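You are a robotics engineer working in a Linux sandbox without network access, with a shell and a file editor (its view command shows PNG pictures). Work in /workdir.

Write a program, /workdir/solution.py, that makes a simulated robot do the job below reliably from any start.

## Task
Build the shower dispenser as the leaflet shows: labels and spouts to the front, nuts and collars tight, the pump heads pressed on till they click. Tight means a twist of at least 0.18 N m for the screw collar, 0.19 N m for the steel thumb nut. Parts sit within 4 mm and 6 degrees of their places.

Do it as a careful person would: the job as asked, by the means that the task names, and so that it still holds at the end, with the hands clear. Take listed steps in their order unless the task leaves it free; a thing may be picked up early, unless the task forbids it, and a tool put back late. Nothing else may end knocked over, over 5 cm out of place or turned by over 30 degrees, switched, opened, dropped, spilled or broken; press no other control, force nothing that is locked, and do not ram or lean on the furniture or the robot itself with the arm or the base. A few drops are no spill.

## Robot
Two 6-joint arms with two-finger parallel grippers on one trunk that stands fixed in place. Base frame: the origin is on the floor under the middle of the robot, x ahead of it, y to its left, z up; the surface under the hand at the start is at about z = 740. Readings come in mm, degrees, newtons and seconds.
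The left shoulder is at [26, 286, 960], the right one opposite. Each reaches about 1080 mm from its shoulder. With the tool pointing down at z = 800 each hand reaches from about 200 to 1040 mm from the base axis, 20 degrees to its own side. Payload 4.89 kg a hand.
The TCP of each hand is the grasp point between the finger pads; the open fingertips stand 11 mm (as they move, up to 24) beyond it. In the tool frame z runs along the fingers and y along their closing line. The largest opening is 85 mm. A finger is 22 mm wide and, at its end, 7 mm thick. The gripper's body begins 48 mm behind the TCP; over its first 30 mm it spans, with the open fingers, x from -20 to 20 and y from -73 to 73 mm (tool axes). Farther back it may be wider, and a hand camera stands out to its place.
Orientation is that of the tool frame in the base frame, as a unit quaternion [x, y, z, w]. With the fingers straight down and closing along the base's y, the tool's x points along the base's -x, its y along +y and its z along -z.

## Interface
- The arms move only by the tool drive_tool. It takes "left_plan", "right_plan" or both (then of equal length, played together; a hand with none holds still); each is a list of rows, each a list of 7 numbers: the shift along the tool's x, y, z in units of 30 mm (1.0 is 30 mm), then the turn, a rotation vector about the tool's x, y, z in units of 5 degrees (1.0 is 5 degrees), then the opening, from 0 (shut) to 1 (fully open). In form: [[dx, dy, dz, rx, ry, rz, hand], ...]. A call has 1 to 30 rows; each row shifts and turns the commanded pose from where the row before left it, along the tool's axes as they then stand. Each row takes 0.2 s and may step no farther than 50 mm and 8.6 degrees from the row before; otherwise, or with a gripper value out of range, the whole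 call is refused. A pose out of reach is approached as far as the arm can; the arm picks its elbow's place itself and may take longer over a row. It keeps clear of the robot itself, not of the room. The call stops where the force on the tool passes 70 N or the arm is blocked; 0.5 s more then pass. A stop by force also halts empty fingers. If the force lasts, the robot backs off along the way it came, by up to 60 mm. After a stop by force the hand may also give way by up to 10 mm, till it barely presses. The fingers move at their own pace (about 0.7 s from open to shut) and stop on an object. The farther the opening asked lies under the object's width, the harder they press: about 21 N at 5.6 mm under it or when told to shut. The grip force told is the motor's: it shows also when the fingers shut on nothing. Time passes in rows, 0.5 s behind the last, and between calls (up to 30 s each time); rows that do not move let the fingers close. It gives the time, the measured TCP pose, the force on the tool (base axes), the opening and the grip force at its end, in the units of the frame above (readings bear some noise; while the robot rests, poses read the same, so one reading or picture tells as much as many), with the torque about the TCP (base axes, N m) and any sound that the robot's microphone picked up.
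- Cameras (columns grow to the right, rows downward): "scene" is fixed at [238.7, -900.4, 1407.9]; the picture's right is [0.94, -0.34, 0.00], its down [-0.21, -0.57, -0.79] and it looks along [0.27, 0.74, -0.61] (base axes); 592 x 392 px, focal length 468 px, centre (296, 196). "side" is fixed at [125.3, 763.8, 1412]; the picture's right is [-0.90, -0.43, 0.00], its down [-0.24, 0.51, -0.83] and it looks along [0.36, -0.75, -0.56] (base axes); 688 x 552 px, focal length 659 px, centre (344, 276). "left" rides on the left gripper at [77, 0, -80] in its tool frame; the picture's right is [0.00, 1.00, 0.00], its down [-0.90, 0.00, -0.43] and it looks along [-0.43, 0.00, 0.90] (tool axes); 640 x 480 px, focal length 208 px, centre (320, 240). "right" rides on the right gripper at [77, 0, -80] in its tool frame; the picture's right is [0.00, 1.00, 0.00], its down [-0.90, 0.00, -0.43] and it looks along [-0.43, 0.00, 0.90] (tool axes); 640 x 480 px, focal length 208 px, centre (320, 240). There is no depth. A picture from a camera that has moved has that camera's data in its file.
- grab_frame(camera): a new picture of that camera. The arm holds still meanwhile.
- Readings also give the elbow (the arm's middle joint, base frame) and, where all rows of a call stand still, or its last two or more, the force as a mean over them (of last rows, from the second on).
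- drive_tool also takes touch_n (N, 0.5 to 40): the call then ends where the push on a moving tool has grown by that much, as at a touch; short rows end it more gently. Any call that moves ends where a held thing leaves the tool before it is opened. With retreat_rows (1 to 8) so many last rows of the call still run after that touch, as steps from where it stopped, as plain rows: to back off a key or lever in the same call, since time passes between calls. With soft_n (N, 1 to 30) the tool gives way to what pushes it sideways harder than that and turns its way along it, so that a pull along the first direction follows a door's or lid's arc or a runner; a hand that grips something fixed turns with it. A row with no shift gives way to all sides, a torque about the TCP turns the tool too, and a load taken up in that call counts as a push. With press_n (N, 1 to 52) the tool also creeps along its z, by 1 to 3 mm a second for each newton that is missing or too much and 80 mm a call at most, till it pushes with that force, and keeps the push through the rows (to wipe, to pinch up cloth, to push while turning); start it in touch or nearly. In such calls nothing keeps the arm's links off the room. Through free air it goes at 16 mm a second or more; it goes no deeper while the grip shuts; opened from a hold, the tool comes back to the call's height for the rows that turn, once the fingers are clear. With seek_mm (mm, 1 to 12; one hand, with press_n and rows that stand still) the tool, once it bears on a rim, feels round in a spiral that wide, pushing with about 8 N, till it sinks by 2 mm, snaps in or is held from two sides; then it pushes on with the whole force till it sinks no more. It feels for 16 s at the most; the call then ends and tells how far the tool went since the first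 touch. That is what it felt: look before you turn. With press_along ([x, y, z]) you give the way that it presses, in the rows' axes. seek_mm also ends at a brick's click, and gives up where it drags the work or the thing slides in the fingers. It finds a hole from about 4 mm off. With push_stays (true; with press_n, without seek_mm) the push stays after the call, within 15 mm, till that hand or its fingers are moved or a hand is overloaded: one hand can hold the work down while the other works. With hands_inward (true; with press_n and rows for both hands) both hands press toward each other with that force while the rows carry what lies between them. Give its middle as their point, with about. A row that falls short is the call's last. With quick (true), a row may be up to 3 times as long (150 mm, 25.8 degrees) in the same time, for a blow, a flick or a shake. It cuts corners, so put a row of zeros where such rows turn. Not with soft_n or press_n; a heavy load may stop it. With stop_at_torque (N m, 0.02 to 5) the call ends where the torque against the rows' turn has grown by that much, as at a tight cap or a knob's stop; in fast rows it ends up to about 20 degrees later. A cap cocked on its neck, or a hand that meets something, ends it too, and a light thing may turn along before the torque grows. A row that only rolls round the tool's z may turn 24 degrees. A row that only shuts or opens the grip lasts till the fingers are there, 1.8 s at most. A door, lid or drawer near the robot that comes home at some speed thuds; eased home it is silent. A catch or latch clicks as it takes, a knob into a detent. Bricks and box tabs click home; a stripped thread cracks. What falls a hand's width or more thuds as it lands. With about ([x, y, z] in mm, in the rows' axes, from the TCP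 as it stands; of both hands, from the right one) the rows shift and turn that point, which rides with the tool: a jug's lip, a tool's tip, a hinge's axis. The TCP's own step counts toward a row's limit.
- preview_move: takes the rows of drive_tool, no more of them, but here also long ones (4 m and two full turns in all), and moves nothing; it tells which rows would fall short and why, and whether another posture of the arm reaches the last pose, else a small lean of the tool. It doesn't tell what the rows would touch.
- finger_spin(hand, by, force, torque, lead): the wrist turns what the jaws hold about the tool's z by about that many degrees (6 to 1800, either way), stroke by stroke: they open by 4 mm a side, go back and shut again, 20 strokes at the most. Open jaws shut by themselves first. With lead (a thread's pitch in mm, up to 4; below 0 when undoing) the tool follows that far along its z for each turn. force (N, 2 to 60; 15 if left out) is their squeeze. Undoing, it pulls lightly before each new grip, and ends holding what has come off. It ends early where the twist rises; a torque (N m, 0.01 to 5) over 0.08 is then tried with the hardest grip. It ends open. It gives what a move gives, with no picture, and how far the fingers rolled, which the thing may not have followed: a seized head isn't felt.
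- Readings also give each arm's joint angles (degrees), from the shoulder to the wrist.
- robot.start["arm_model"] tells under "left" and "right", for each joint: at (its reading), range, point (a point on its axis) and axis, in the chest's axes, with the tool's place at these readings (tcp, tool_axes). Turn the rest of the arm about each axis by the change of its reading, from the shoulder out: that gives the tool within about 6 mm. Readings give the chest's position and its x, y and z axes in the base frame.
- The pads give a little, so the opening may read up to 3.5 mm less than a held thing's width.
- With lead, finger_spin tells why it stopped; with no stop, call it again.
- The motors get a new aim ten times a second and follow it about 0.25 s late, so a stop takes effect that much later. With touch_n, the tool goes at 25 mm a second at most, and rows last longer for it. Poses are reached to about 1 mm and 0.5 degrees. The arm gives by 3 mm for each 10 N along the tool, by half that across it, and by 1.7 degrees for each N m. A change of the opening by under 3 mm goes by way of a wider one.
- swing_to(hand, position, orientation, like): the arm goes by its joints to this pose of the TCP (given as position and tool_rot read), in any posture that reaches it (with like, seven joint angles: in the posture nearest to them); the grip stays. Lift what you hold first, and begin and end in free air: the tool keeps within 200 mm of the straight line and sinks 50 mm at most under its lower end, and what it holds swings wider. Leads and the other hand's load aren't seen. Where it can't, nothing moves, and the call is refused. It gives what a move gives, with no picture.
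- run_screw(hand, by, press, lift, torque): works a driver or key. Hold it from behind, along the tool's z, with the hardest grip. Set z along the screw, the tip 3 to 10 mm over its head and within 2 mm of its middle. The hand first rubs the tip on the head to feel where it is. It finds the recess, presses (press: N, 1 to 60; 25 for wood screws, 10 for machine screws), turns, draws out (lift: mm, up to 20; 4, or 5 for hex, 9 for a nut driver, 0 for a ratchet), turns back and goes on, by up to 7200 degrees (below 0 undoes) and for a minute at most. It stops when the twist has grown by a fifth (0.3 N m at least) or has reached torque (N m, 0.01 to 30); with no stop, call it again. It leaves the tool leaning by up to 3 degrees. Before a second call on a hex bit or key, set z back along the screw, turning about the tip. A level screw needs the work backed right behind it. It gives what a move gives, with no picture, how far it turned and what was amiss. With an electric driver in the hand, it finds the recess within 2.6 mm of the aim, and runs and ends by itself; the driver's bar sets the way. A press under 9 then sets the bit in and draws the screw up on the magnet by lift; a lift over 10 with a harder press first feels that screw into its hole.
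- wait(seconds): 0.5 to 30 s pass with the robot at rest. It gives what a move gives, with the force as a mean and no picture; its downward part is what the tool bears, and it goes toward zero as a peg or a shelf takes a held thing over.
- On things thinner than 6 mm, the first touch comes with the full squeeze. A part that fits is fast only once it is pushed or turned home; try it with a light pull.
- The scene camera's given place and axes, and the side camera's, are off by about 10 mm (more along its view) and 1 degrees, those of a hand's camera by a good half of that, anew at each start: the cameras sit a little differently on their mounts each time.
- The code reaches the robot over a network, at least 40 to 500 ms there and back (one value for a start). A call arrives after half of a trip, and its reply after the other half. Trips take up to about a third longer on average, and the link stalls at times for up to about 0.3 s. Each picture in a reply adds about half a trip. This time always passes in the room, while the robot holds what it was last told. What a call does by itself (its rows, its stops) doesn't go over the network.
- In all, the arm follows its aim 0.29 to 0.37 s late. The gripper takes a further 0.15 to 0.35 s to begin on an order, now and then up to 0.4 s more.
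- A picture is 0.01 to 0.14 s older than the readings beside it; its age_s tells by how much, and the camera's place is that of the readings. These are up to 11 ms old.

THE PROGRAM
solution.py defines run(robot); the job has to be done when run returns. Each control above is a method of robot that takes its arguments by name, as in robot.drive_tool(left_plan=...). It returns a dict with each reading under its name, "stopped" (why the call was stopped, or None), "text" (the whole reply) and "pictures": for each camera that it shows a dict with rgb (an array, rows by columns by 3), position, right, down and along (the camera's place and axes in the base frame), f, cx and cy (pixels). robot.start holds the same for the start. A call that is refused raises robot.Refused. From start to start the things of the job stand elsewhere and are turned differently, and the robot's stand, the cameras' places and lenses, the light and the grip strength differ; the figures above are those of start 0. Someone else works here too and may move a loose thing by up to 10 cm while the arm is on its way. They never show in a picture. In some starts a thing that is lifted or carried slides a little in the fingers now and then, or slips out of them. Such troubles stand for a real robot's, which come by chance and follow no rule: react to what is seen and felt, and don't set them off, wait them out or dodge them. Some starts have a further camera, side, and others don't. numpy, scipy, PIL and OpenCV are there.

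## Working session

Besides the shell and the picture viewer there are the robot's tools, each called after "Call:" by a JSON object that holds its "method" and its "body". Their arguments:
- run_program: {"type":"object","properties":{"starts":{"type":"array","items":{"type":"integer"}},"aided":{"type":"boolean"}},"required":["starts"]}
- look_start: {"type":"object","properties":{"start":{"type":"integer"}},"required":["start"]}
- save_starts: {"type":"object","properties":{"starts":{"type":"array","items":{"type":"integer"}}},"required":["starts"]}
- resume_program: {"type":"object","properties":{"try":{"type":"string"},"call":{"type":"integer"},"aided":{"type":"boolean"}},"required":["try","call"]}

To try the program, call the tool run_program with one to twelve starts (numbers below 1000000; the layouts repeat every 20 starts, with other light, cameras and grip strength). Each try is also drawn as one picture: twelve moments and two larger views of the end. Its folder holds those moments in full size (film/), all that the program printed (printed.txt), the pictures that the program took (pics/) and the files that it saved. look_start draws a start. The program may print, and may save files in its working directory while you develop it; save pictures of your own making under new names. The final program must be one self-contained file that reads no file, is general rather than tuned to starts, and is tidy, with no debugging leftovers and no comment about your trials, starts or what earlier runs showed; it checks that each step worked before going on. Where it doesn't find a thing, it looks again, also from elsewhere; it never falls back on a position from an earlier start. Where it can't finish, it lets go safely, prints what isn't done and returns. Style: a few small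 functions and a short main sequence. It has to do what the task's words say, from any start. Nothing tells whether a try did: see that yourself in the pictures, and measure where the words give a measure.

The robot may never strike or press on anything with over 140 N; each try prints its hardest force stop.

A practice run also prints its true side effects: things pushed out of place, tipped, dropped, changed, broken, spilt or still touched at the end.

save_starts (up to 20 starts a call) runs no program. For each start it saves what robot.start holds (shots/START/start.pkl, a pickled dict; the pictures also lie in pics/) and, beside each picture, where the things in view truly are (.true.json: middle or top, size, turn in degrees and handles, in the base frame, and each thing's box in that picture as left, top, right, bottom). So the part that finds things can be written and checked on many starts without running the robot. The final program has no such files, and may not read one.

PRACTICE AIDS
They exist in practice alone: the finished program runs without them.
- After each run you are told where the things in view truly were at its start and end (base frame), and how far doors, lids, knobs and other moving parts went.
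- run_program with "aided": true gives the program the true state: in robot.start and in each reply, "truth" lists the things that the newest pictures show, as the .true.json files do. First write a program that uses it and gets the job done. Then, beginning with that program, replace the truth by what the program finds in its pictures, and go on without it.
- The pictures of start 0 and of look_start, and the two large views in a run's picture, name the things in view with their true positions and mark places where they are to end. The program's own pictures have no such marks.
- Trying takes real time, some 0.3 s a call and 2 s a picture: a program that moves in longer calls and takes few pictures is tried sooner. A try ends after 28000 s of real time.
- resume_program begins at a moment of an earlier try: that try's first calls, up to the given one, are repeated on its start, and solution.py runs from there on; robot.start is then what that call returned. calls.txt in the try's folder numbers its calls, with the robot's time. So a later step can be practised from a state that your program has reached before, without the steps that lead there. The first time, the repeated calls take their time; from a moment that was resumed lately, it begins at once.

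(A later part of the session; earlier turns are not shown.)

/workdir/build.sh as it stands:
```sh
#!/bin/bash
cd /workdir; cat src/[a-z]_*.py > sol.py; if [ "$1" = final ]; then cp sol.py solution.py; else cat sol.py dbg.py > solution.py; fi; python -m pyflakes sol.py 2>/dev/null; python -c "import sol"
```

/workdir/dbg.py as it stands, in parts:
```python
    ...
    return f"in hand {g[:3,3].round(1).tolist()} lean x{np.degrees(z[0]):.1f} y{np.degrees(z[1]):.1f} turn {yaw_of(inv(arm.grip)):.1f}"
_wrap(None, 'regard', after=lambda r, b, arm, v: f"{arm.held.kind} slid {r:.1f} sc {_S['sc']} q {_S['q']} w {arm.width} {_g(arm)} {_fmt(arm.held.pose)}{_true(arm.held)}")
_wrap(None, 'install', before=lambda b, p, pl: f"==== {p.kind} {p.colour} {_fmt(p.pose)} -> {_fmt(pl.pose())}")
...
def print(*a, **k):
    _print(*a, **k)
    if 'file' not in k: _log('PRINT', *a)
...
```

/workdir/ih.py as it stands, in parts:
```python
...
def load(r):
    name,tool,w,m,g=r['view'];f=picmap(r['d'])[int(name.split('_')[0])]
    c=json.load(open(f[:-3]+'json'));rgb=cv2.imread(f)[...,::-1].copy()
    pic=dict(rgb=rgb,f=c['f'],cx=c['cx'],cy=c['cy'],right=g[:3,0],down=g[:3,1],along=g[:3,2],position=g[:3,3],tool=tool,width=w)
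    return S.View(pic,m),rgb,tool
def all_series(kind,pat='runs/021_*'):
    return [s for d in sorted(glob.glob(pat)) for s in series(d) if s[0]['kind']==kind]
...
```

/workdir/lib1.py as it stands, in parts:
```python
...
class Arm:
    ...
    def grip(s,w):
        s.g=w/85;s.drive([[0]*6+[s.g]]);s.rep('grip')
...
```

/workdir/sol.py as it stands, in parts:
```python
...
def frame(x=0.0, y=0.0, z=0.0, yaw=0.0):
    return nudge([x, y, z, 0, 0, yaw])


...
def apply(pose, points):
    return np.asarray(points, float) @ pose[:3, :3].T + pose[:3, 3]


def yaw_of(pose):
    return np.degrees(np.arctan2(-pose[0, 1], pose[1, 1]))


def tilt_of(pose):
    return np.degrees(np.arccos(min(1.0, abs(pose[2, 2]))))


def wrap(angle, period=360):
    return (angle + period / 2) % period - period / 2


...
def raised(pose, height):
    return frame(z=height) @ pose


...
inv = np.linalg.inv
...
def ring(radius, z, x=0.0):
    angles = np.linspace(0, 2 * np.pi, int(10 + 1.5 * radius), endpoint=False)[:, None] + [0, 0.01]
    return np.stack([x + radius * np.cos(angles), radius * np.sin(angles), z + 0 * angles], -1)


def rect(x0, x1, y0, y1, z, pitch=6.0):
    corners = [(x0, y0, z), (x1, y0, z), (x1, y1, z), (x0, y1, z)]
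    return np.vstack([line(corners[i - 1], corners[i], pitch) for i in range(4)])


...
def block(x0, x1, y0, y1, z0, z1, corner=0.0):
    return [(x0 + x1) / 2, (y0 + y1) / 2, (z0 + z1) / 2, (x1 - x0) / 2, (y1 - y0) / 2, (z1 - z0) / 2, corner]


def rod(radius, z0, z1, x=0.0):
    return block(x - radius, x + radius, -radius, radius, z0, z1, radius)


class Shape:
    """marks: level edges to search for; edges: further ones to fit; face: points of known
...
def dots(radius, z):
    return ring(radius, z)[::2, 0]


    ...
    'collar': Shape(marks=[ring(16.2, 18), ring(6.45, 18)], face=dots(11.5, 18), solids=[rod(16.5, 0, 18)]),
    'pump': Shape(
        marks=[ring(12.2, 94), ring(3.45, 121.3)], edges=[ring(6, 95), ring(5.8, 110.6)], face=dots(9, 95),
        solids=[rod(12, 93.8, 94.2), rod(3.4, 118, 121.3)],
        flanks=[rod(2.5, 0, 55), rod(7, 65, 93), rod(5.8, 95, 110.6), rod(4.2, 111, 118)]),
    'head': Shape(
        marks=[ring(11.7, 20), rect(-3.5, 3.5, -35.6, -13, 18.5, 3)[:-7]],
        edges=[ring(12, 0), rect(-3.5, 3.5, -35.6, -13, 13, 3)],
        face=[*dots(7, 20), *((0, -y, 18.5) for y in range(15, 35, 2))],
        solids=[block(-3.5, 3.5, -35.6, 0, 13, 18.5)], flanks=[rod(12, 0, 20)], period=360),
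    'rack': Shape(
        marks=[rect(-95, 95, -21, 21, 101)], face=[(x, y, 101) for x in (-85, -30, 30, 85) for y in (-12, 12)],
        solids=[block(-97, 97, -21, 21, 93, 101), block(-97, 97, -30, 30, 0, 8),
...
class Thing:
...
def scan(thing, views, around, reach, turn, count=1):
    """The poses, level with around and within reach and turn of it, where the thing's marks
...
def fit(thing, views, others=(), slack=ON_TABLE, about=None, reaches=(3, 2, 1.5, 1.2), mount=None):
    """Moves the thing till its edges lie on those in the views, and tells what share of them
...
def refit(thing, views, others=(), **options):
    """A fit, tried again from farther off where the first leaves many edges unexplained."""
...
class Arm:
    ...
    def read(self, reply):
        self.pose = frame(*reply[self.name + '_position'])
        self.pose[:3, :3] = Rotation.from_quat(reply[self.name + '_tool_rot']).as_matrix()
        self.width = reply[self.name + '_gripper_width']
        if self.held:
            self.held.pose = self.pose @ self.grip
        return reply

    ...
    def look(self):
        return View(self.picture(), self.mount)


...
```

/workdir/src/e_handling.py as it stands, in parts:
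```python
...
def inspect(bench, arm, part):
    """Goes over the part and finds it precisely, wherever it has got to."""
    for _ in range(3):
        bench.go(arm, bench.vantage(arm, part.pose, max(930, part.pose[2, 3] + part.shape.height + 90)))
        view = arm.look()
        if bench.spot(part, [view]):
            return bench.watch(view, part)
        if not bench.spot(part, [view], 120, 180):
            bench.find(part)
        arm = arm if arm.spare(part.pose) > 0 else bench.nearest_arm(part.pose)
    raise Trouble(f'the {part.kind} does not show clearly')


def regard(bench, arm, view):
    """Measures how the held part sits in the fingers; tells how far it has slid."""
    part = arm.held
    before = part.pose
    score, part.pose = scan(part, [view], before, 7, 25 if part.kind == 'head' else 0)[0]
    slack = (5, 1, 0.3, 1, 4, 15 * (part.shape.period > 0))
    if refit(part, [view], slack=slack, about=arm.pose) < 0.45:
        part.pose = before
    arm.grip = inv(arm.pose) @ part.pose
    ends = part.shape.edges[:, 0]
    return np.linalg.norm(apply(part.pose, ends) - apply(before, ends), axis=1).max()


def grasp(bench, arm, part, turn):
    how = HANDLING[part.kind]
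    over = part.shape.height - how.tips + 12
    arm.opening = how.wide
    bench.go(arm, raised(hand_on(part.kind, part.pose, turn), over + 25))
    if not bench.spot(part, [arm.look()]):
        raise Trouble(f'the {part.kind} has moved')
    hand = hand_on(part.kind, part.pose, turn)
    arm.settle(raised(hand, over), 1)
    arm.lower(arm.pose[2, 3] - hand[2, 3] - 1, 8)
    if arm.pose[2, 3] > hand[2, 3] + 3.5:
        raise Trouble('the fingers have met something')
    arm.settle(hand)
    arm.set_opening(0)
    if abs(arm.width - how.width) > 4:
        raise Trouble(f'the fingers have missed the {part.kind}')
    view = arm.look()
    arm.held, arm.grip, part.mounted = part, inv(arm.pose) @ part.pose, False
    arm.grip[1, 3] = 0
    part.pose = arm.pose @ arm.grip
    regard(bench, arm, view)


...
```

```bash
cd /workdir; python - <<'E'
s=open('src/a_shapes.py').read()
old=s[s.index("    'pump': Shape("):s.index("    'rack': Shape(")]
new="""    'pump': Shape(
        marks=[ring(11.9, 94), ring(3.3, 121.4)], face=dots(9, 95),
        edges=[ring(2.4, 2.6), ring(7.5, 67.5), ring(6, 95), ring(5.9, 110.5)],
        solids=[rod(11.8, 93.8, 94.2), rod(3.3, 118, 121.4)],
        flanks=[rod(2.4, 2.6, 62), rod(7.6, 67.5, 93), rod(5.9, 95, 110.5), rod(4.2, 111, 118)]),
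    'head': Shape(
        marks=[ring(11.4, 19.3), rect(-3.7, 3.7, -35.5, -13, 17.5, 3)[:-2]],
        edges=[ring(12.1, 0.3), rect(-3.7, 3.7, -35.5, -13, 13, 3)[:-2]],
        face=[*dots(7, 19.3), *((0, -y, 17.5) for y in range(15, 35, 2))],
        solids=[block(-3.7, 3.7, -35.5, 0, 13, 17.5), rod(11.4, 0, 19.3)], flanks=[rod(12.1, 0.3, 18)], period=360),
"""
open('src/a_shapes.py','w').write(s.replace(old,new))
E
./build.sh; cat > ih5.py <<'E'
from ih import *
from ih4 import truepose
from sol import *
SL={'bottle':(4,.5,4,0,2,4),'bar':(4,.5,2,0,2,1),'pump':(4,.5,4,0,2,0),'nut':(4,.5,4,0,0,0),'collar':(4,.5,4,0,0,0),'head':(4,.5,4,0,0,15)}
def regard(part,tool,view,first):
    before=part.pose;slack=np.array(SL[part.kind],float)
    if first:
        q=refit(part,[view],slack=slack*[1,1,0,0,0,1]*[.3,1,1,1,1,.3],about=tool);return q,q
    kept=fit(part,[view],slack=(.01,0,0,0,0,0),reaches=(1.2,));best=[(kept+MARG,before)]
    for sunk in (0,4,-4)+((10,17) if part.kind=='bottle' else ()):
        for start in (raised(before,-sunk),scan(part,[view],raised(before,-sunk),5,20*(part.kind=='head'))[0][1]):
            part.pose=start;g=inv(tool)@start;g0=inv(tool)@before;part.pose=tool@frame(0,(g0-g)[1,3])@g
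            best.append((fit(part,[view],slack=slack,about=tool),part.pose))
    q,part.pose=max(best,key=lambda x:x[0]);return kept,max(b[0] for b in best[1:])
MARG=float(sys.argv[2])
for kind in sys.argv[1].split(','):
    E=[];G=[]
    for s in all_series(kind):
        g=inv(s[0]['view'][1])@s[0]['p0'];g[1,3]=0;part=Thing(kind,None,s[0]['col']);row=[];bad=False
        for i,r in enumerate(s):
            v,rgb,tool=load(r);part.pose=tool@g;k,q=regard(part,tool,v,i==0);g1=inv(tool)@part.pose;ch=np.abs(g1-g).max()>1e-6;g=g1
            c=apply(g,[0,{'head':-11.7}.get(kind,0),{'head':10,'pump':61}.get(kind,part.shape.height/2)]);e=c-r['rel'];ey=wrap(yaw_of(part.pose)-r['t']['yaw'],max(part.shape.period,1e-3))
            row.append(f"{'*' if ch and i else ' '}{k:.2f}/{q:.2f} {e[0]:.1f},{e[2]:.1f} y{ey:.0f} t{tilt_of(part.pose):.0f}");E.append([*e,ey,tilt_of(part.pose)]);
            bad|=bool(i and ch) or abs(e).max()>1.8 or abs(ey)>3
        if bad: print(kind,r['d'][-1],s[0]['n'],' |'.join(row))
    E=np.array(E);print(kind,len(E),'mean',E.mean(0).round(2),'sd',E.std(0).round(2))
E
export OMP_NUM_THREADS=1 OPENBLAS_NUM_THREADS=1; (time python ih5.py head,pump,bar .1 > o1.txt) 2>&1 | grep real & python ih5.py collar,nut,bottle .1 > o2.txt; wait; cat o1.txt o2.txt
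```

```text
real	2m23.917s
head 1 356  0.91/0.91 -0.2,-0.0 y0 t0 |*0.85/0.96 0.2,0.0 y-0 t0 | 0.98/0.91 0.3,0.2 y0 t0 | 0.96/0.94 0.3,-0.7 y0 t0 | 0.96/0.94 -0.1,-0.4 y-1 t0
head 2 333  0.81/0.81 -0.4,-0.0 y-0 t0 | 0.83/0.83 -0.2,0.1 y-0 t1 |*0.61/0.77 -1.6,1.8 y-0 t0 | 0.74/0.74 -1.6,1.8 y-0 t0 | 0.80/0.80 -1.3,1.9 y-0 t1
head 2 362  0.90/0.90 -0.6,0.0 y-1 t0 | 0.87/0.88 -0.5,0.5 y-1 t1 |*0.48/0.94 -1.1,1.7 y-0 t1 | 0.81/0.82 -1.1,1.7 y-0 t1 | 0.81/0.91 -1.2,1.4 y-1 t1
head 5 294  0.83/0.83 0.2,-0.0 y1 t0 | 0.85/0.87 0.1,0.1 y1 t0 |*0.45/0.67 0.3,-0.3 y0 t0 | 0.62/0.62 0.3,-0.4 y0 t0 | 0.77/0.81 0.2,-0.3 y1 t0
head 5 349  0.64/0.64 -0.3,0.0 y-0 t0 | 0.66/0.70 -0.3,-0.3 y-0 t0 | 0.74/0.83 -0.0,-0.1 y-0 t0 | 0.74/0.81 -0.0,-0.0 y-0 t0 |*0.30/0.62 -0.4,0.1 y3 t0
head 115 mean [-0.16 -0.09  0.11 -0.15  0.23] sd [0.53 0.39 0.5  0.57 0.28]
pump 0 161  0.62/0.62 -0.2,-0.0 y0 t0 |*0.68/0.82 0.6,-0.7 y0 t1 | 0.78/0.81 -0.1,-1.0 y-0 t1 | 0.76/0.79 -0.1,-1.3 y-0 t0 | 0.78/0.82 0.5,-1.2 y0 t0
pump 3 140  0.54/0.54 0.7,-0.0 y-0 t0 | 0.76/0.83 0.9,0.2 y-0 t0 | 0.76/0.83 0.7,-0.3 y0 t1 | 0.76/0.81 0.9,-0.4 y-0 t0 |*0.71/0.82 -0.5,1.0 y-0 t1
pump 3 167  0.53/0.53 0.3,0.0 y-0 t0 | 0.85/0.82 0.8,0.1 y-0 t0 |*0.72/0.82 0.4,0.4 y0 t0 | 0.79/0.82 0.4,0.4 y0 t0 | 0.76/0.79 -0.1,-0.1 y-0 t0
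pump 3 193  0.64/0.64 0.6,-0.0 y0 t0 | 0.81/0.82 0.6,0.4 y0 t0 |*0.74/0.85 -0.6,0.1 y0 t1 | 0.81/0.86 -0.6,0.1 y0 t1 | 0.78/0.88 -0.4,0.3 y0 t0
pump 4 158  0.54/0.54 -0.6,-0.0 y0 t0 | 0.73/0.82 -0.7,0.3 y0 t0 | 0.68/0.74 -0.2,-0.3 y-0 t0 | 0.69/0.77 -0.2,0.6 y0 t1 |*0.70/0.82 -1.1,0.7 y-0 t1
pump 5 118  0.45/0.45 -0.1,-0.0 y-0 t0 | 0.85/0.84 0.5,0.5 y-0 t0 | 0.51/0.59 -0.3,-0.3 y0 t0 | 0.49/0.57 -0.3,-0.4 y0 t0 |*0.63/0.85 -0.6,0.9 y-0 t1
pump 5 146  0.57/0.57 0.2,0.0 y0 t0 | 0.82/0.91 0.4,-0.3 y-0 t0 |*0.46/0.60 -0.1,-7.5 y0 t6 | 0.56/0.59 0.9,-6.6 y0 t6 |*0.62/0.75 1.6,-4.1 y0 t3
pump 116 mean [ 0.19 -0.02 -0.12  0.    0.33] sd [0.46 0.4  1.07 0.   0.84]
bar 0 56  0.61/0.61 -0.5,-0.0 y-0 t0 | 0.78/0.80 -0.2,0.1 y0 t0 |*0.61/0.75 0.5,-0.3 y0 t1 | 0.76/0.72 0.5,-0.2 y0 t1 | 0.80/0.87 0.5,-0.4 y-0 t1
bar 2 55  0.60/0.60 -0.1,0.0 y-0 t0 | 0.71/0.77 -0.1,0.3 y-0 t1 |*0.57/0.73 0.7,-0.1 y-0 t1 | 0.71/0.74 0.7,-0.1 y-0 t1 | 0.80/0.81 0.7,-0.4 y-0 t0
bar 6 62  0.67/0.67 -0.4,0.0 y-0 t0 | 0.74/0.80 -0.2,-0.5 y-0 t0 |*0.66/0.81 0.4,0.4 y0 t0 | 0.85/0.78 0.4,0.3 y0 t0 | 0.83/0.84 -0.4,0.1 y0 t0
bar 35 mean [ 0.32 -0.01  0.    0.02  0.28] sd [0.4  0.3  0.29 0.24 0.3 ]
collar 0 268  0.95/0.95 -0.2,-0.0 y0 t0 | 0.90/0.88 -0.3,-0.2 y0 t1 |*0.72/0.90 1.3,-0.8 y0 t1 | 0.85/0.88 1.3,-0.8 y0 t1 | 0.82/0.88 1.2,-1.7 y0 t1
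collar 0 300  0.90/0.90 -0.2,-0.0 y0 t0 | 0.90/0.85 -0.6,0.6 y-0 t1 |*0.83/1.00 1.6,-2.0 y-0 t0 | 0.97/1.00 1.7,-2.0 y-0 t1 | 0.95/0.90 1.2,-1.6 y0 t0
collar 1 261  0.76/0.76 0.5,-0.0 y-0 t0 |*0.78/1.00 2.0,-1.5 y-0 t1 | 1.00/0.97 2.2,-1.7 y-0 t0 | 1.00/0.95 2.2,-1.6 y-0 t0 | 0.97/1.00 1.6,-1.1 y0 t1
collar 1 293  0.83/0.83 -0.3,-0.0 y-0 t0 | 0.88/0.95 -0.4,0.1 y-0 t1 |*0.83/0.95 1.6,-0.6 y0 t1 | 0.95/0.95 1.7,-0.7 y0 t1 | 0.88/0.95 0.6,-0.4 y0 t1
collar 1 323  0.85/0.85 -0.1,0.0 y-0 t0 |*0.77/0.97 1.3,-1.7 y-0 t0 | 0.97/0.85 2.0,-1.4 y-0 t0 | 0.97/0.87 2.0,-1.3 y-0 t0 | 0.97/0.95 1.3,-1.8 y-0 t0
collar 2 301  0.82/0.82 -0.7,-0.0 y0 t0 | 0.79/0.85 -0.5,-0.2 y-0 t1 |*0.64/0.85 0.8,-0.4 y-0 t1 | 0.87/0.85 0.7,-0.4 y-0 t0 | 0.87/0.87 0.9,-1.3 y-0 t1
collar 3 221  0.78/0.78 0.5,0.0 y-0 t0 |*0.72/0.89 2.1,-1.0 y0 t1 | 0.84/0.78 1.9,-1.5 y0 t1 | 0.84/0.81 1.9,-1.6 y0 t1 | 0.87/0.92 1.5,-0.7 y0 t0
collar 3 252  0.66/0.66 0.3,-0.0 y0 t0 |*0.68/0.90 2.1,-1.0 y-0 t0 | 0.85/0.78 1.5,-0.7 y-0 t0 | 0.82/0.82 1.5,-1.6 y0 t0 | 0.88/0.80 1.5,-1.8 y0 t0
collar 4 215  0.79/0.79 -0.4,0.0 y0 t0 | 0.77/0.85 0.1,-0.1 y0 t0 | 0.79/0.83 -0.7,-0.3 y0 t1 | 0.79/0.83 -0.7,-0.3 y0 t1 |*0.77/0.87 0.6,-1.1 y0 t0
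collar 4 278  0.74/0.74 0.3,-0.0 y0 t0 | 0.77/0.79 0.8,0.3 y-0 t1 |*0.74/0.87 2.1,-2.0 y-0 t1 | 0.92/0.90 2.2,-2.0 y-0 t1 | 0.87/0.82 2.4,-2.1 y0 t1
collar 5 195  0.93/0.93 -0.2,0.0 y0 t0 | 0.78/0.87 -0.8,0.4 y0 t1 |*0.80/0.95 1.3,-1.1 y0 t1 | 0.92/0.95 1.3,-1.3 y-0 t1 | 0.90/0.80 0.9,-1.1 y-0 t1
collar 5 225  0.95/0.95 -0.6,0.0 y-0 t0 | 0.87/0.92 0.1,0.0 y0 t0 |*0.77/0.92 0.5,-1.2 y0 t0 | 0.92/0.92 0.5,-1.2 y0 t1 | 0.90/0.92 0.6,-0.7 y-0 t0
collar 5 257  0.82/0.82 -0.1,-0.0 y0 t0 | 0.82/0.85 -0.6,-0.6 y-0 t1 |*0.65/0.92 1.2,-0.3 y0 t0 | 0.92/0.92 1.2,-0.2 y0 t0 |*0.67/0.85 -2.0,1.6 y-0 t0
collar 6 243  0.90/0.90 0.1,0.0 y-0 t0 | 0.85/0.92 0.0,0.1 y0 t0 | 0.75/0.82 0.0,0.3 y0 t0 | 0.72/0.82 0.1,0.3 y-0 t0 |*0.80/0.92 2.1,-1.9 y0 t1
collar 6 273  0.80/0.80 -0.3,-0.0 y-0 t0 |*0.73/0.93 1.9,-1.1 y0 t0 | 0.88/0.80 1.2,-1.2 y-0 t0 | 0.88/0.80 1.1,-1.2 y0 t0 | 0.97/0.95 1.1,-1.0 y0 t0
collar 7 216  0.71/0.71 0.9,-0.0 y0 t0 |*0.68/0.88 1.2,-1.2 y-0 t1 | 0.82/0.90 2.1,-0.9 y0 t1 | 0.82/0.90 2.1,-0.8 y0 t1 | 0.88/0.80 1.4,-0.8 y-0 t1
collar 7 246  0.60/0.60 0.5,0.0 y-0 t0 |*0.65/0.82 2.1,-1.3 y-0 t0 |*0.82/0.95 1.8,-1.5 y0 t0 | 0.95/0.89 1.9,-1.6 y-0 t0 |*0.24/0.95 2.4,-1.6 y-0 t0
collar 7 280  0.64/0.64 0.3,-0.0 y-0 t0 |*0.69/0.79 -0.5,1.6 y-0 t1 |*0.36/0.77 1.3,-0.6 y-0 t1 | 0.74/0.82 1.4,-0.6 y-0 t1 | 0.79/0.77 1.6,-1.0 y0 t1
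collar 106 mean [ 0.67  0.02 -0.58 -0.    0.32] sd [1.04 0.37 0.8  0.   0.34]
nut 0 93  0.91/0.91 -0.7,0.0 y0 t0 |*0.84/0.97 2.0,-3.1 y-0 t1 | 0.90/0.77 2.4,-2.2 y0 t0 | 0.93/0.83 2.6,-3.2 y-0 t1 | 0.97/0.97 2.0,-2.9 y0 t1
nut 0 123  0.90/0.90 -0.3,0.0 y0 t0 | 0.93/1.00 -0.3,0.1 y-0 t0 | 0.86/0.79 -0.3,-0.2 y0 t1 | 0.86/0.85 -0.2,-0.2 y0 t0 |*0.83/0.96 2.7,-3.1 y0 t1
nut 1 96  0.79/0.79 0.7,-0.0 y-0 t0 |*0.83/0.93 -2.2,2.2 y-0 t0 | 0.97/0.93 -1.2,2.5 y-0 t0 | 0.93/0.83 -1.3,2.4 y0 t0 | 0.93/0.90 -1.8,2.3 y-0 t0
nut 2 85  0.79/0.79 0.3,0.0 y-0 t0 | 0.83/0.90 -0.0,0.3 y-0 t0 |*0.24/0.83 -1.8,2.6 y-0 t0 | 0.83/0.86 -1.8,2.7 y0 t0 | 0.76/0.83 -2.3,2.5 y0 t0
nut 2 114  0.83/0.83 -0.4,0.0 y0 t0 |*0.86/0.97 3.7,-4.7 y-0 t0 | 0.76/0.79 3.5,-4.2 y-0 t0 | 0.83/0.76 3.6,-4.3 y0 t0 | 0.97/0.86 3.3,-4.8 y0 t0
nut 3 98  0.63/0.63 0.4,-0.0 y-0 t0 |*0.63/0.80 2.3,-2.5 y-0 t0 | 0.80/0.77 2.3,-2.1 y0 t1 | 0.73/0.79 2.3,-2.1 y0 t1 | 0.77/0.73 3.0,-1.9 y0 t1
nut 4 83  0.69/0.69 -0.1,-0.0 y0 t0 | 0.73/0.79 0.3,-0.3 y-0 t1 |*0.67/0.93 3.3,-3.5 y-0 t0 | 0.90/0.89 3.4,-3.5 y0 t0 | 0.86/0.79 3.4,-4.0 y0 t0
nut 5 55  0.80/0.80 -0.4,-0.0 y-0 t0 |*0.11/0.21 -12.2,-29.1 y-0 t0
nut 5 80  0.77/0.77 -0.3,0.0 y0 t0 | 0.71/0.77 0.3,-0.3 y0 t1 |*0.68/0.84 -2.6,4.1 y-0 t0 | 0.84/0.84 -2.6,3.1 y0 t1 | 0.81/0.81 -2.6,4.1 y0 t0
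nut 57 mean [ 0.14  0.11 -0.9  -0.    0.22] sd [2.43 0.58 4.33 0.   0.29]
bottle 0 486  0.58/0.58 -0.9,0.8 y-2 t0 | 0.47/0.53 -1.0,-0.2 y-2 t0 |*0.30/0.73 -0.4,-0.0 y-0 t1 | 0.74/0.71 -0.3,0.1 y-0 t1 | 0.55/0.59 -0.8,0.1 y-0 t0
bottle 1 455  0.59/0.59 -0.1,0.7 y-0 t0 |*0.54/0.70 -1.4,1.4 y-0 t0 | 0.75/0.76 -1.2,1.4 y0 t0 | 0.73/0.76 -1.3,1.4 y0 t0 | 0.77/0.80 -0.8,1.3 y-0 t1
bottle 1 493  0.53/0.53 0.8,-0.2 y-2 t0 | 0.58/0.61 1.0,0.4 y-2 t0 | 0.53/0.63 0.3,-0.2 y-2 t0 |*0.52/0.63 0.3,-0.8 y-1 t1 | 0.57/0.64 0.4,-0.5 y-1 t1
bottle 1 527  0.64/0.64 0.2,-0.2 y0 t0 |*0.50/0.69 -0.7,-0.0 y-1 t1 | 0.76/0.79 -1.1,0.8 y-0 t1 | 0.78/0.79 -1.0,0.8 y-0 t0 | 0.76/0.76 -1.2,0.8 y0 t0
bottle 2 423  0.69/0.69 0.3,-0.2 y2 t0 | 0.64/0.69 -0.3,-0.0 y2 t0 |*0.64/0.78 -0.8,0.2 y1 t0 | 0.77/0.77 -0.8,0.1 y1 t0 | 0.70/0.72 -0.9,0.2 y0 t0
bottle 2 465  0.53/0.53 0.0,-0.3 y0 t0 | 0.44/0.52 -0.2,0.4 y0 t0 |*0.48/0.60 0.4,0.2 y-1 t0 | 0.62/0.61 0.2,0.2 y-1 t0 |*0.51/0.62 0.1,-0.7 y1 t0
bottle 2 500  0.62/0.62 -0.3,0.8 y-2 t0 |*0.48/0.59 -0.6,0.5 y1 t0 | 0.70/0.73 -0.6,0.2 y1 t1 | 0.71/0.74 -0.5,0.0 y2 t1 | 0.71/0.69 -0.6,0.4 y1 t0
bottle 3 406  0.51/0.51 1.1,0.7 y1 t0 |*0.54/0.68 0.7,-1.0 y1 t1 | 0.68/0.70 1.1,-0.8 y0 t1 | 0.69/0.71 1.1,-0.8 y0 t0 | 0.72/0.72 0.6,-1.3 y1 t1
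bottle 3 439  0.62/0.62 -0.0,0.8 y-1 t0 |*0.46/0.61 -0.7,0.4 y-1 t0 | 0.83/0.83 -1.0,0.5 y0 t1 | 0.82/0.81 -1.0,0.6 y0 t1 | 0.69/0.70 -0.5,0.3 y-0 t0
bottle 4 367  0.69/0.69 0.8,0.8 y1 t0 | 0.65/0.72 0.2,0.1 y1 t1 | 0.63/0.63 0.6,0.4 y1 t0 | 0.65/0.67 0.6,0.5 y1 t0 |*0.35/0.72 0.5,0.6 y-1 t0
bottle 4 397  0.61/0.61 -0.2,0.7 y0 t0 |*0.34/0.73 -0.2,-0.4 y0 t1
bottle 4 420  0.63/0.63 0.5,0.7 y-2 t0 |*0.54/0.73 -0.0,1.0 y-1 t0 | 0.68/0.69 -0.8,0.9 y-0 t0 | 0.69/0.69 -0.8,0.9 y-0 t0 | 0.70/0.68 -0.5,1.3 y-1 t0
bottle 5 380  0.56/0.56 -0.6,-0.2 y2 t0 | 0.62/0.64 -0.7,0.6 y2 t1 |*0.55/0.65 -0.2,1.0 y0 t1 | 0.70/0.69 -0.2,1.0 y0 t1 | 0.64/0.64 -0.6,0.4 y-0 t1
bottle 5 415  0.45/0.45 0.2,0.8 y2 t0 | 0.52/0.60 -0.3,0.1 y2 t0 |*0.51/0.61 -0.0,-0.2 y1 t1 | 0.60/0.64 -0.0,-0.0 y1 t1 | 0.59/0.60 0.5,-0.4 y1 t0
bottle 7 456  0.68/0.68 0.8,0.7 y-1 t0 | 0.63/0.70 0.6,-0.3 y-2 t1 |*0.60/0.74 -0.2,0.6 y-0 t0 | 0.74/0.73 -0.2,0.6 y-0 t1 | 0.69/0.69 0.1,0.3 y0 t1
bottle 107 mean [-0.14  0.03  0.3   0.01  0.32] sd [0.6  0.38 0.51 1.09 0.36]
```

```bash
cd /workdir; python - <<'E'
s=open('src/e_handling.py').read()
old=s[s.index("def regard("):s.index("def grasp(")]
new='''def regard(arm, view):
    """Measures how the held part sits in the fingers; tells how far it has slid sideways. One view can't tell a
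    small part's slide toward the camera from one along the fingers, so only long parts are fitted freely."""
    part, before, trials = arm.held, arm.held.pose, []
    turn = 10 * (part.shape.period > 0)
    slides = [(z, 0) for z in (0, 3, -3, 7, 12, 18)] + [(0, yaw) for yaw in (-12, -6, 6, 12) if part.kind == 'head']
    for z, yaw in slides:
        part.pose = arm.pose @ frame(z=z, yaw=yaw) @ arm.grip
        share = fit(part, [view], slack=(0, 0, 4, 0, 0, turn), about=arm.pose)
        trials.append((share - 0.05 * bool(z or yaw), part.pose))
    share, part.pose = max([(0.35, before), *trials], key=lambda trial: trial[0])
    pose = part.pose
    if part.kind not in ('bottle', 'bar', 'pump') or refit(part, [view], slack=(4, 0.5, 4, 0, 2, turn), about=arm.pose) < share + 0.1:
        part.pose = pose
    arm.grip = inv(arm.pose) @ part.pose
    ends = part.shape.edges[:, 0]
    return np.linalg.norm((apply(part.pose, ends) - apply(before, ends))[:, :2], axis=1).max()


'''
s=s.replace(old,new).replace("regard(bench, arm,","regard(arm,")
s=s.replace("""    view = arm.look()
    arm.held, arm.grip, part.mounted = part, inv(arm.pose) @ part.pose, False
    arm.grip[1, 3] = 0
    part.pose = arm.pose @ arm.grip
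    regard(arm, view)
""","""    view = arm.look()
    part.pose = arm.pose @ frame(0, -(inv(arm.pose) @ part.pose)[1, 3]) @ inv(arm.pose) @ part.pose
    refit(part, [view], slack=(1.2, 0.5, 0, 0, 0, 3 * (part.shape.period > 0)), about=arm.pose)
    arm.held, arm.grip, part.mounted = part, inv(arm.pose) @ part.pose, False
""")
open('src/e_handling.py','w').write(s)
s=open('dbg.py').read()
s=s.replace("after=lambda r, b, arm, v: f\"{arm.held.kind} slid {r:.1f} sc {_S['sc']} q {_S['q']}","after=lambda r, arm, v: f\"{arm.held.kind} slid {r:.1f} sc 0 q {fit(Thing(arm.held.kind, arm.held.pose), [v], slack=(.01,0,0,0,0,0), reaches=(1.2,)):.2f}")
open('dbg.py','w').write(s)
s=open('ih5.py').read()
s=s[:s.index('SL=')]+'''
class A: pass
_r=regard
def regard(part,tool,view,first):
    if first:
        q=refit(part,[view],slack=(1.2,.5,0,0,0,3*(part.shape.period>0)),about=tool);return 0,q
    a=A();a.held,a.pose,a.grip=part,tool,inv(tool)@part.pose;d=_r(a,view);return d,fit(Thing(part.kind,part.pose),[view],slack=(.01,0,0,0,0,0),reaches=(1.2,))
'''+s[s.index('for kind in sys'):].replace("bad|=bool(i and ch) or abs(e).max()>1.8 or abs(ey)>3","bad|=abs(e).max()>1.5 or abs(ey)>2.5 or tilt_of(part.pose)>1.5")
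open('ih5.py','w').write(s)
E
./build.sh; export OMP_NUM_THREADS=1 OPENBLAS_NUM_THREADS=1; (time python ih5.py head,pump,bar > o1.txt) 2>&1 | grep real & python ih5.py collar,nut,bottle > o2.txt; wait; cat o1.txt o2.txt
```

```text
real	2m15.539s
head 2 333  0.00/0.83 -0.4,-0.0 y-0 t0 |*0.11/0.81 -0.2,0.3 y-0 t1 |*0.84/0.74 -1.8,2.1 y0 t0 |*0.02/0.69 -1.8,2.0 y0 t0 |*0.05/0.80 -1.6,2.4 y0 t1
head 2 362  0.00/0.87 -0.6,0.0 y-1 t0 |*0.16/0.91 -0.6,0.7 y-0 t1 |*1.17/0.88 -1.7,2.6 y-0 t1 |*0.04/0.78 -1.6,2.5 y-0 t1 |*0.05/0.75 -1.8,2.4 y-1 t1
head 5 349  0.00/0.62 -0.3,0.0 y-0 t0 |*0.11/0.62 -0.3,-0.2 y-1 t0 |*0.30/0.81 -0.1,0.2 y-1 t0 |*0.03/0.81 -0.1,0.3 y-1 t0 |*3.58/0.63 -0.2,-0.2 y3 t0
head 115 mean [-0.21 -0.09  0.21 -0.1   0.23] sd [0.57 0.38 0.61 0.54 0.28]
pump 5 118  0.00/0.45 -0.1,-0.0 y-0 t0 |*0.00/0.84 0.5,0.3 y-0 t0 |*1.93/0.56 -1.7,2.0 y-0 t0 |*0.00/0.59 -1.7,1.8 y-0 t1 |*1.22/0.81 -0.8,1.3 y0 t1
pump 5 146  0.00/0.57 0.2,0.0 y0 t0 |*0.00/0.87 0.4,-0.6 y-0 t0 |*0.00/0.49 -0.7,-1.9 y0 t0 |*0.00/0.50 0.3,-0.9 y-0 t0 |*0.00/0.85 0.5,-0.3 y0 t0
pump 116 mean [ 0.18 -0.02 -0.2   0.    0.22] sd [0.49 0.4  0.5  0.   0.3 ]
bar 2 55  0.00/0.60 -0.1,0.0 y-0 t0 |*0.01/0.71 -0.1,0.5 y-0 t1 |*0.77/0.68 -0.7,1.5 y-0 t1 |*0.03/0.68 -0.7,1.5 y-1 t1 |*1.08/0.80 0.3,0.2 y-0 t0
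bar 35 mean [ 0.14 -0.01  0.22  0.01  0.28] sd [0.47 0.3  0.42 0.25 0.3 ]
collar 106 mean [-0.09  0.04  0.19 -0.    0.32] sd [0.53 0.36 0.38 0.   0.34]
nut 5 55  0.00/0.80 -0.4,-0.0 y-0 t0 | 0.00/0.11 -19.6,-26.5 y-0 t0
nut 6 95  0.00/0.94 -1.0,0.0 y0 t0 |*0.00/0.90 -1.6,0.5 y0 t1 |*0.00/0.97 -0.8,0.6 y0 t0 |*0.00/0.97 -0.8,0.5 y0 t0 |*0.00/0.97 -1.1,0.1 y-0 t0
nut 57 mean [-0.44  0.11 -0.28 -0.    0.22] sd [2.62 0.48 3.52 0.   0.29]
bottle 1 455  0.00/0.61 -0.2,0.7 y-2 t0 |*0.12/0.68 -0.1,0.3 y-3 t0 |*2.00/0.73 -1.0,1.1 y-0 t0 |*0.14/0.76 -1.1,1.1 y-0 t0 |*0.26/0.76 -0.6,1.0 y0 t1
bottle 5 415  0.00/0.45 0.2,0.8 y2 t0 |*0.26/0.52 -0.3,-0.0 y3 t0 |*0.89/0.60 -0.5,0.3 y1 t1 |*0.05/0.61 -0.6,0.4 y1 t1 |*1.02/0.63 0.7,-0.6 y1 t0
bottle 107 mean [-0.09  0.03  0.24 -0.09  0.3 ] sd [0.56 0.37 0.53 1.11 0.36]
```

Call:
{"method": "run_program", "body": {"starts": [0,1,3,5,6,11], "aided": true}}

```text
start 0: the program ran to its end; ended at 280 s after 144 calls; force stops 0; side effects: none; picture: runs/022_start0/film.png
truly, at the start (base frame, mm): dispenser bracket middle [574.0, -76.0, 799.0], turned -100.0 degrees; orange shampoo bottle middle [487.0, 412.0, 796.0], turned -27.0 degrees; pump middle [599.0, -340.0, 809.0], turned -90.0 degrees; cream conditioner bottle middle [715.0, 253.0, 796.0], turned 126.0 degrees; pump middle [599.0, -400.0, 809.0], turned -90.0 degrees; green body wash bottle middle [837.0, 77.0, 796.0], turned 8.0 degrees; pump middle [599.0, -460.0, 809.0], turned -90.0 degrees; lock bar middle [464.0, -100.0, 756.0], turned -90.0 degrees; screw collar middle [422.0, -319.0, 749.0], turned -62.0 degrees; pump head middle [427.0, 134.0, 750.0], turned -89.0 degrees; screw collar middle [544.0, -436.0, 749.0], turned -85.0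 degrees; pump head middle [476.0, 184.0, 750.0], turned -110.0 degrees; screw collar middle [456.0, -501.0, 749.0], turned -122.0 degrees; pump head middle [497.0, 254.0, 750.0], turned -75.0 degrees; steel thumb nut middle [524.0, 130.0, 747.0], turned -73.0 degrees; steel thumb nut middle [557.0, 234.0, 747.0], turned 7.0 degrees
truly, at the end (base frame, mm): dispenser bracket middle [574.0, -76.0, 799.0], turned -100.0 degrees; orange shampoo bottle middle [585.0, 2.0, 804.0], turned -99.0 degrees; pump middle [599.0, -340.0, 809.0], turned -90.0 degrees; cream conditioner bottle middle [572.0, -75.0, 804.0], turned -100.0 degrees; pump middle [599.0, -400.0, 809.0], turned -90.0 degrees; green body wash bottle middle [837.0, 77.0, 796.0], turned 8.0 degrees; pump middle [599.0, -460.0, 809.0], turned -90.0 degrees; lock bar middle [464.0, -100.0, 756.0], turned -90.0 degrees; screw collar middle [422.0, -319.0, 749.0], turned -62.0 degrees; pump head middle [427.0, 134.0, 750.0], turned -89.0 degrees; screw collar middle [544.0, -436.0, 749.0], turned -85.0 degrees; pump head middle [476.0, 184.0, 750.0], turned -110.0 degrees; screw collar middle [456.0, -501.0, 749.0], turned -122.0 degrees; pump head middle [497.0, 254.0, 750.0], turned -75.0 degrees; steel thumb nut middle [524.0, 130.0, 747.0], turned -73.0 degrees; steel thumb nut middle [557.0, 234.0, 747.0], turned 7.0 degrees
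the label is not to be seen; trying again
^^^^^^^^^
  File "solution.py", line 500, in set_opening
    self.drive([np.eye(4)])
    ~~~~~~~~~~^^^^^^^^^^^^^
  File "solution.py", line 472, in drive
    reply = self.read(self.robot.drive_tool(**plan, **options))
                      ~~~~~~~~~~~~~~~~~~~~~^^^^^^^^^^^^^^^^^^^
  File "solution.py", line 1127, in call
    r = f(**k); _S['n'] += 1
    return self._answer()
           ~~~~~~~~~~~~^^
Refused: 1.0035294117647058 is not a number from 0 to 1

start 1: the program ran to its end; ended at 1589 s after 620 calls; force stops 0; side effects: sd head2 is still touched; picture: runs/022_start1/film.png
truly, at the start (base frame, mm): dispenser bracket middle [623.0, 47.0, 799.0], turned 104.0 degrees; orange shampoo bottle middle [663.0, 324.0, 796.0], turned -179.0 degrees; pump middle [649.0, -190.0, 809.0], turned -90.0 degrees; cream conditioner bottle middle [818.0, 514.0, 796.0], turned 170.0 degrees; pump middle [649.0, -250.0, 809.0], turned -90.0 degrees; green body wash bottle middle [705.0, 479.0, 796.0], turned 58.0 degrees; pump middle [649.0, -310.0, 809.0], turned -90.0 degrees; lock bar middle [514.0, 50.0, 756.0], turned -90.0 degrees; screw collar middle [459.0, -118.0, 749.0], turned -81.0 degrees; pump head middle [577.0, 330.0, 750.0], turned -129.0 degrees; screw collar middle [523.0, -254.0, 749.0], turned -96.0 degrees; pump head middle [511.0, 274.0, 750.0], turned -88.0 degrees; screw collar middle [507.0, -324.0, 749.0], turned -118.0 degrees; pump head middle [558.0, 494.0, 750.0], turned -100.0 degrees; steel thumb nut middle [584.0, 258.0, 747.0], turned -72.0 degrees; steel thumb nut middle [565.0, 419.0, 747.0], turned -113.0 degrees
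truly, at the end (base frame, mm): dispenser bracket middle [623.0, 47.0, 799.0], turned 104.0 degrees; orange shampoo bottle middle [644.0, -29.0, 804.0], turned 103.0 degrees; pump middle [624.0, 47.0, 830.0], turned -63.0 degrees; cream conditioner bottle middle [624.0, 47.0, 804.0], turned 106.0 degrees; pump middle [606.0, 122.0, 830.0], turned -62.0 degrees; green body wash bottle middle [605.0, 123.0, 804.0], turned 106.0 degrees; pump middle [643.0, -29.0, 830.0], turned -62.0 degrees; lock bar middle [624.0, 48.0, 837.0], turned -76.0 degrees; screw collar middle [644.0, -29.0, 857.0], turned -73.0 degrees; pump head middle [577.0, 330.0, 750.0], turned -129.0 degrees; screw collar middle [605.0, 123.0, 857.0], turned -138.0 degrees; pump head middle [511.0, 274.0, 750.0], turned -88.0 degrees; screw collar middle [624.0, 47.0, 857.0], turned -87.0 degrees; pump head middle [390.0, 546.0, 1065.0], turned -119.0 degrees; steel thumb nut middle [591.0, 180.0, 848.0], turned -92.0 degrees; steel thumb nut middle [658.0, -86.0, 848.0], turned 166.0 degrees
the head does not go into its place; trying again
Not finished: recover while holding

start 3: the program ran to its end; ended at 418 s after 197 calls; force stops 0; side effects: sd bar is still touched; picture: runs/022_start3/film.png
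truly, at the start (base frame, mm): dispenser bracket middle [620.0, -44.0, 799.0], turned -83.0 degrees; orange shampoo bottle middle [786.0, 253.0, 796.0], turned -111.0 degrees; pump middle [649.0, -340.0, 809.0], turned -90.0 degrees; cream conditioner bottle middle [693.0, 175.0, 796.0], turned -127.0 degrees; pump middle [649.0, -400.0, 809.0], turned -90.0 degrees; green body wash bottle middle [500.0, 351.0, 796.0], turned -33.0 degrees; pump middle [649.0, -460.0, 809.0], turned -90.0 degrees; lock bar middle [514.0, -100.0, 756.0], turned -90.0 degrees; screw collar middle [550.0, -303.0, 749.0], turned 174.0 degrees; pump head middle [474.0, 99.0, 750.0], turned -74.0 degrees; screw collar middle [593.0, -379.0, 749.0], turned -112.0 degrees; pump head middle [510.0, 178.0, 750.0], turned -86.0 degrees; screw collar middle [508.0, -431.0, 749.0], turned -155.0 degrees; pump head middle [616.0, 227.0, 750.0], turned 41.0 degrees; steel thumb nut middle [617.0, 169.0, 747.0], turned -89.0 degrees; steel thumb nut middle [697.0, 268.0, 747.0], turned -4.0 degrees
truly, at the end (base frame, mm): dispenser bracket middle [620.0, -44.0, 799.0], turned -83.0 degrees; orange shampoo bottle middle [610.0, 34.0, 804.0], turned -83.0 degrees; pump middle [649.0, -340.0, 809.0], turned -90.0 degrees; cream conditioner bottle middle [619.0, -44.0, 804.0], turned -83.0 degrees; pump middle [649.0, -400.0, 809.0], turned -90.0 degrees; green body wash bottle middle [627.0, -121.0, 804.0], turned -84.0 degrees; pump middle [649.0, -460.0, 809.0], turned -90.0 degrees; lock bar middle [400.0, 540.0, 1062.0], turned 0.0 degrees; screw collar middle [550.0, -303.0, 749.0], turned 174.0 degrees; pump head middle [474.0, 99.0, 750.0], turned -74.0 degrees; screw collar middle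 [593.0, -379.0, 749.0], turned -112.0 degrees; pump head middle [510.0, 178.0, 750.0], turned -86.0 degrees; screw collar middle [508.0, -431.0, 749.0], turned -155.0 degrees; pump head middle [616.0, 227.0, 750.0], turned 41.0 degrees; steel thumb nut middle [617.0, 169.0, 747.0], turned -89.0 degrees; steel thumb nut middle [697.0, 268.0, 747.0], turned -4.0 degrees
the bracket does not show clearly; trying again
Not finished: recover while holding

start 5: the program ran to its end; ended at 760 s after 485 calls; force stops 0; side effects: none; picture: runs/022_start5/film.png
truly, at the start (base frame, mm): dispenser bracket middle [631.0, 147.0, 799.0], turned 90.0 degrees; orange shampoo bottle middle [754.0, 522.0, 796.0], turned -159.0 degrees; pump middle [699.0, -140.0, 809.0], turned -90.0 degrees; cream conditioner bottle middle [737.0, 180.0, 796.0], turned 177.0 degrees; pump middle [699.0, -200.0, 809.0], turned -90.0 degrees; green body wash bottle middle [939.0, 285.0, 796.0], turned -1.0 degrees; pump middle [699.0, -260.0, 809.0], turned -90.0 degrees; lock bar middle [564.0, 100.0, 756.0], turned -90.0 degrees; screw collar middle [552.0, -114.0, 749.0], turned -3.0 degrees; pump head middle [628.0, 349.0, 750.0], turned -96.0 degrees; screw collar middle [633.0, -58.0, 749.0], turned -112.0 degrees; pump head middle [526.0, 295.0, 750.0], turned -58.0 degrees; screw collar middle [552.0, -326.0, 749.0], turned 78.0 degrees; pump head middle [671.0, 487.0, 750.0], turned -112.0 degrees; steel thumb nut middle [743.0, 348.0, 747.0], turned -33.0 degrees; steel thumb nut middle [681.0, 426.0, 747.0], turned -117.0 degrees
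truly, at the end (base frame, mm): dispenser bracket middle [631.0, 147.0, 799.0], turned 90.0 degrees; orange shampoo bottle middle [633.0, 70.0, 804.0], turned 89.0 degrees; pump middle [699.0, -140.0, 809.0], turned -90.0 degrees; cream conditioner bottle middle [840.0, 136.0, 765.0], turned 0.0 degrees; pump middle [699.0, -200.0, 809.0], turned -90.0 degrees; green body wash bottle middle [939.0, 285.0, 796.0], turned -1.0 degrees; pump middle [699.0, -260.0, 809.0], turned -90.0 degrees; lock bar middle [564.0, 100.0, 756.0], turned -90.0 degrees; screw collar middle [552.0, -114.0, 749.0], turned -3.0 degrees; pump head middle [628.0, 349.0, 750.0], turned -96.0 degrees; screw collar middle [633.0, -58.0, 749.0], turned -112.0 degrees; pump head middle [526.0, 295.0, 750.0], turned -58.0 degrees; screw collar middle [552.0, -326.0, 749.0], turned 78.0 degrees; pump head middle [671.0, 487.0, 750.0], turned -112.0 degrees; steel thumb nut middle [743.0, 348.0, 747.0], turned -33.0 degrees; steel thumb nut middle [681.0, 426.0, 747.0], turned -117.0 degrees
the bottle has left the fingers; trying again
a bottle is not to be found; trying again
a bottle is not to be found; trying again
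a bottle is not to be found; trying again
a bottle is not to be found; trying again
Not finished: a bottle could not be fitted

start 6: the program ran to its end; ended at 1749 s after 628 calls; force stops 0; side effects: none; picture: runs/022_start6/film.png
truly, at the start (base frame, mm): dispenser bracket middle [718.0, 4.0, 799.0], turned 87.0 degrees; orange shampoo bottle middle [896.0, 173.0, 796.0], turned -110.0 degrees; pump middle [699.0, -340.0, 809.0], turned -90.0 degrees; cream conditioner bottle middle [569.0, 381.0, 796.0], turned 28.0 degrees; pump middle [699.0, -400.0, 809.0], turned -90.0 degrees; green body wash bottle middle [816.0, 311.0, 796.0], turned 2.0 degrees; pump middle [699.0, -460.0, 809.0], turned -90.0 degrees; lock bar middle [564.0, -100.0, 756.0], turned -90.0 degrees; screw collar middle [631.0, -292.0, 749.0], turned 56.0 degrees; pump head middle [531.0, 119.0, 750.0], turned -60.0 degrees; screw collar middle [518.0, -375.0, 749.0], turned -142.0 degrees; pump head middle [655.0, 266.0, 750.0], turned -84.0 degrees; screw collar middle [600.0, -519.0, 749.0], turned -73.0 degrees; pump head middle [578.0, 208.0, 750.0], turned 124.0 degrees; steel thumb nut middle [630.0, 140.0, 747.0], turned 115.0 degrees; steel thumb nut middle [724.0, 235.0, 747.0], turned -121.0 degrees
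truly, at the end (base frame, mm): dispenser bracket middle [718.0, 4.0, 799.0], turned 87.0 degrees; orange shampoo bottle middle [715.0, -74.0, 804.0], turned 89.0 degrees; pump middle [721.0, 4.0, 830.0], turned -61.0 degrees; cream conditioner bottle middle [720.0, 4.0, 804.0], turned 89.0 degrees; pump middle [725.0, 81.0, 830.0], turned -51.0 degrees; green body wash bottle middle [725.0, 81.0, 804.0], turned 86.0 degrees; pump middle [716.0, -75.0, 830.0], turned -68.0 degrees; lock bar middle [720.0, 3.0, 837.0], turned -94.0 degrees; screw collar middle [720.0, 4.0, 857.0], turned 139.0 degrees; pump head middle [531.0, 119.0, 750.0], turned -60.0 degrees; screw collar middle [725.0, 81.0, 857.0], turned -163.0 degrees; pump head middle [737.0, 80.0, 891.0], turned 87.0 degrees; screw collar middle [715.0, -74.0, 857.0], turned -12.0 degrees; pump head middle [578.0, 208.0, 750.0], turned 124.0 degrees; steel thumb nut middle [712.0, -133.0, 848.0], turned 77.0 degrees; steel thumb nut middle [728.0, 140.0, 848.0], turned -172.0 degrees
the fingers have met something; trying again
the head is not seen in its place; trying again
Not finished: the head is not seen in its place

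start 11: the program ran to its end; ended at 1675 s after 747 calls; force stops 0; side effects: none; picture: runs/022_start11/film.png
truly, at the start (base frame, mm): dispenser bracket middle [788.0, 58.0, 799.0], turned 84.0 degrees; orange shampoo bottle middle [719.0, 423.0, 796.0], turned 59.0 degrees; pump middle [749.0, -240.0, 809.0], turned -90.0 degrees; cream conditioner bottle middle [884.0, 355.0, 796.0], turned 138.0 degrees; pump middle [749.0, -300.0, 809.0], turned -90.0 degrees; green body wash bottle middle [768.0, 304.0, 796.0], turned 12.0 degrees; pump middle [749.0, -360.0, 809.0], turned -90.0 degrees; lock bar middle [614.0, 0.0, 756.0], turned -90.0 degrees; screw collar middle [673.0, -112.0, 749.0], turned -81.0 degrees; pump head middle [688.0, 164.0, 750.0], turned 178.0 degrees; screw collar middle [559.0, -282.0, 749.0], turned 149.0 degrees; pump head middle [570.0, 227.0, 750.0], turned -118.0 degrees; screw collar middle [664.0, -308.0, 749.0], turned -51.0 degrees; pump head middle [694.0, 345.0, 750.0], turned -100.0 degrees; steel thumb nut middle [667.0, 287.0, 747.0], turned -92.0 degrees; steel thumb nut middle [794.0, 380.0, 747.0], turned -113.0 degrees
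truly, at the end (base frame, mm): dispenser bracket middle [788.0, 58.0, 799.0], turned 84.0 degrees; orange shampoo bottle middle [782.0, -20.0, 804.0], turned 83.0 degrees; pump middle [790.0, 57.0, 830.0], turned -66.0 degrees; cream conditioner bottle middle [790.0, 58.0, 804.0], turned 86.0 degrees; pump middle [798.0, 135.0, 830.0], turned -71.0 degrees; green body wash bottle middle [798.0, 135.0, 804.0], turned 85.0 degrees; pump middle [782.0, -19.0, 830.0], turned -65.0 degrees; lock bar middle [790.0, 57.0, 837.0], turned -96.0 degrees; screw collar middle [798.0, 135.0, 857.0], turned -48.0 degrees; pump head middle [810.0, 134.0, 891.0], turned 84.0 degrees; screw collar middle [790.0, 58.0, 857.0], turned 175.0 degrees; pump head middle [802.0, 56.0, 891.0], turned 83.0 degrees; screw collar middle [782.0, -20.0, 857.0], turned -35.0 degrees; pump head middle [794.0, -21.0, 891.0], turned 83.0 degrees; steel thumb nut middle [776.0, -79.0, 848.0], turned -139.0 degrees; steel thumb nut middle [804.0, 194.0, 848.0], turned -149.0 degrees
the fingers have missed the collar; trying again
The dispenser is built.
```

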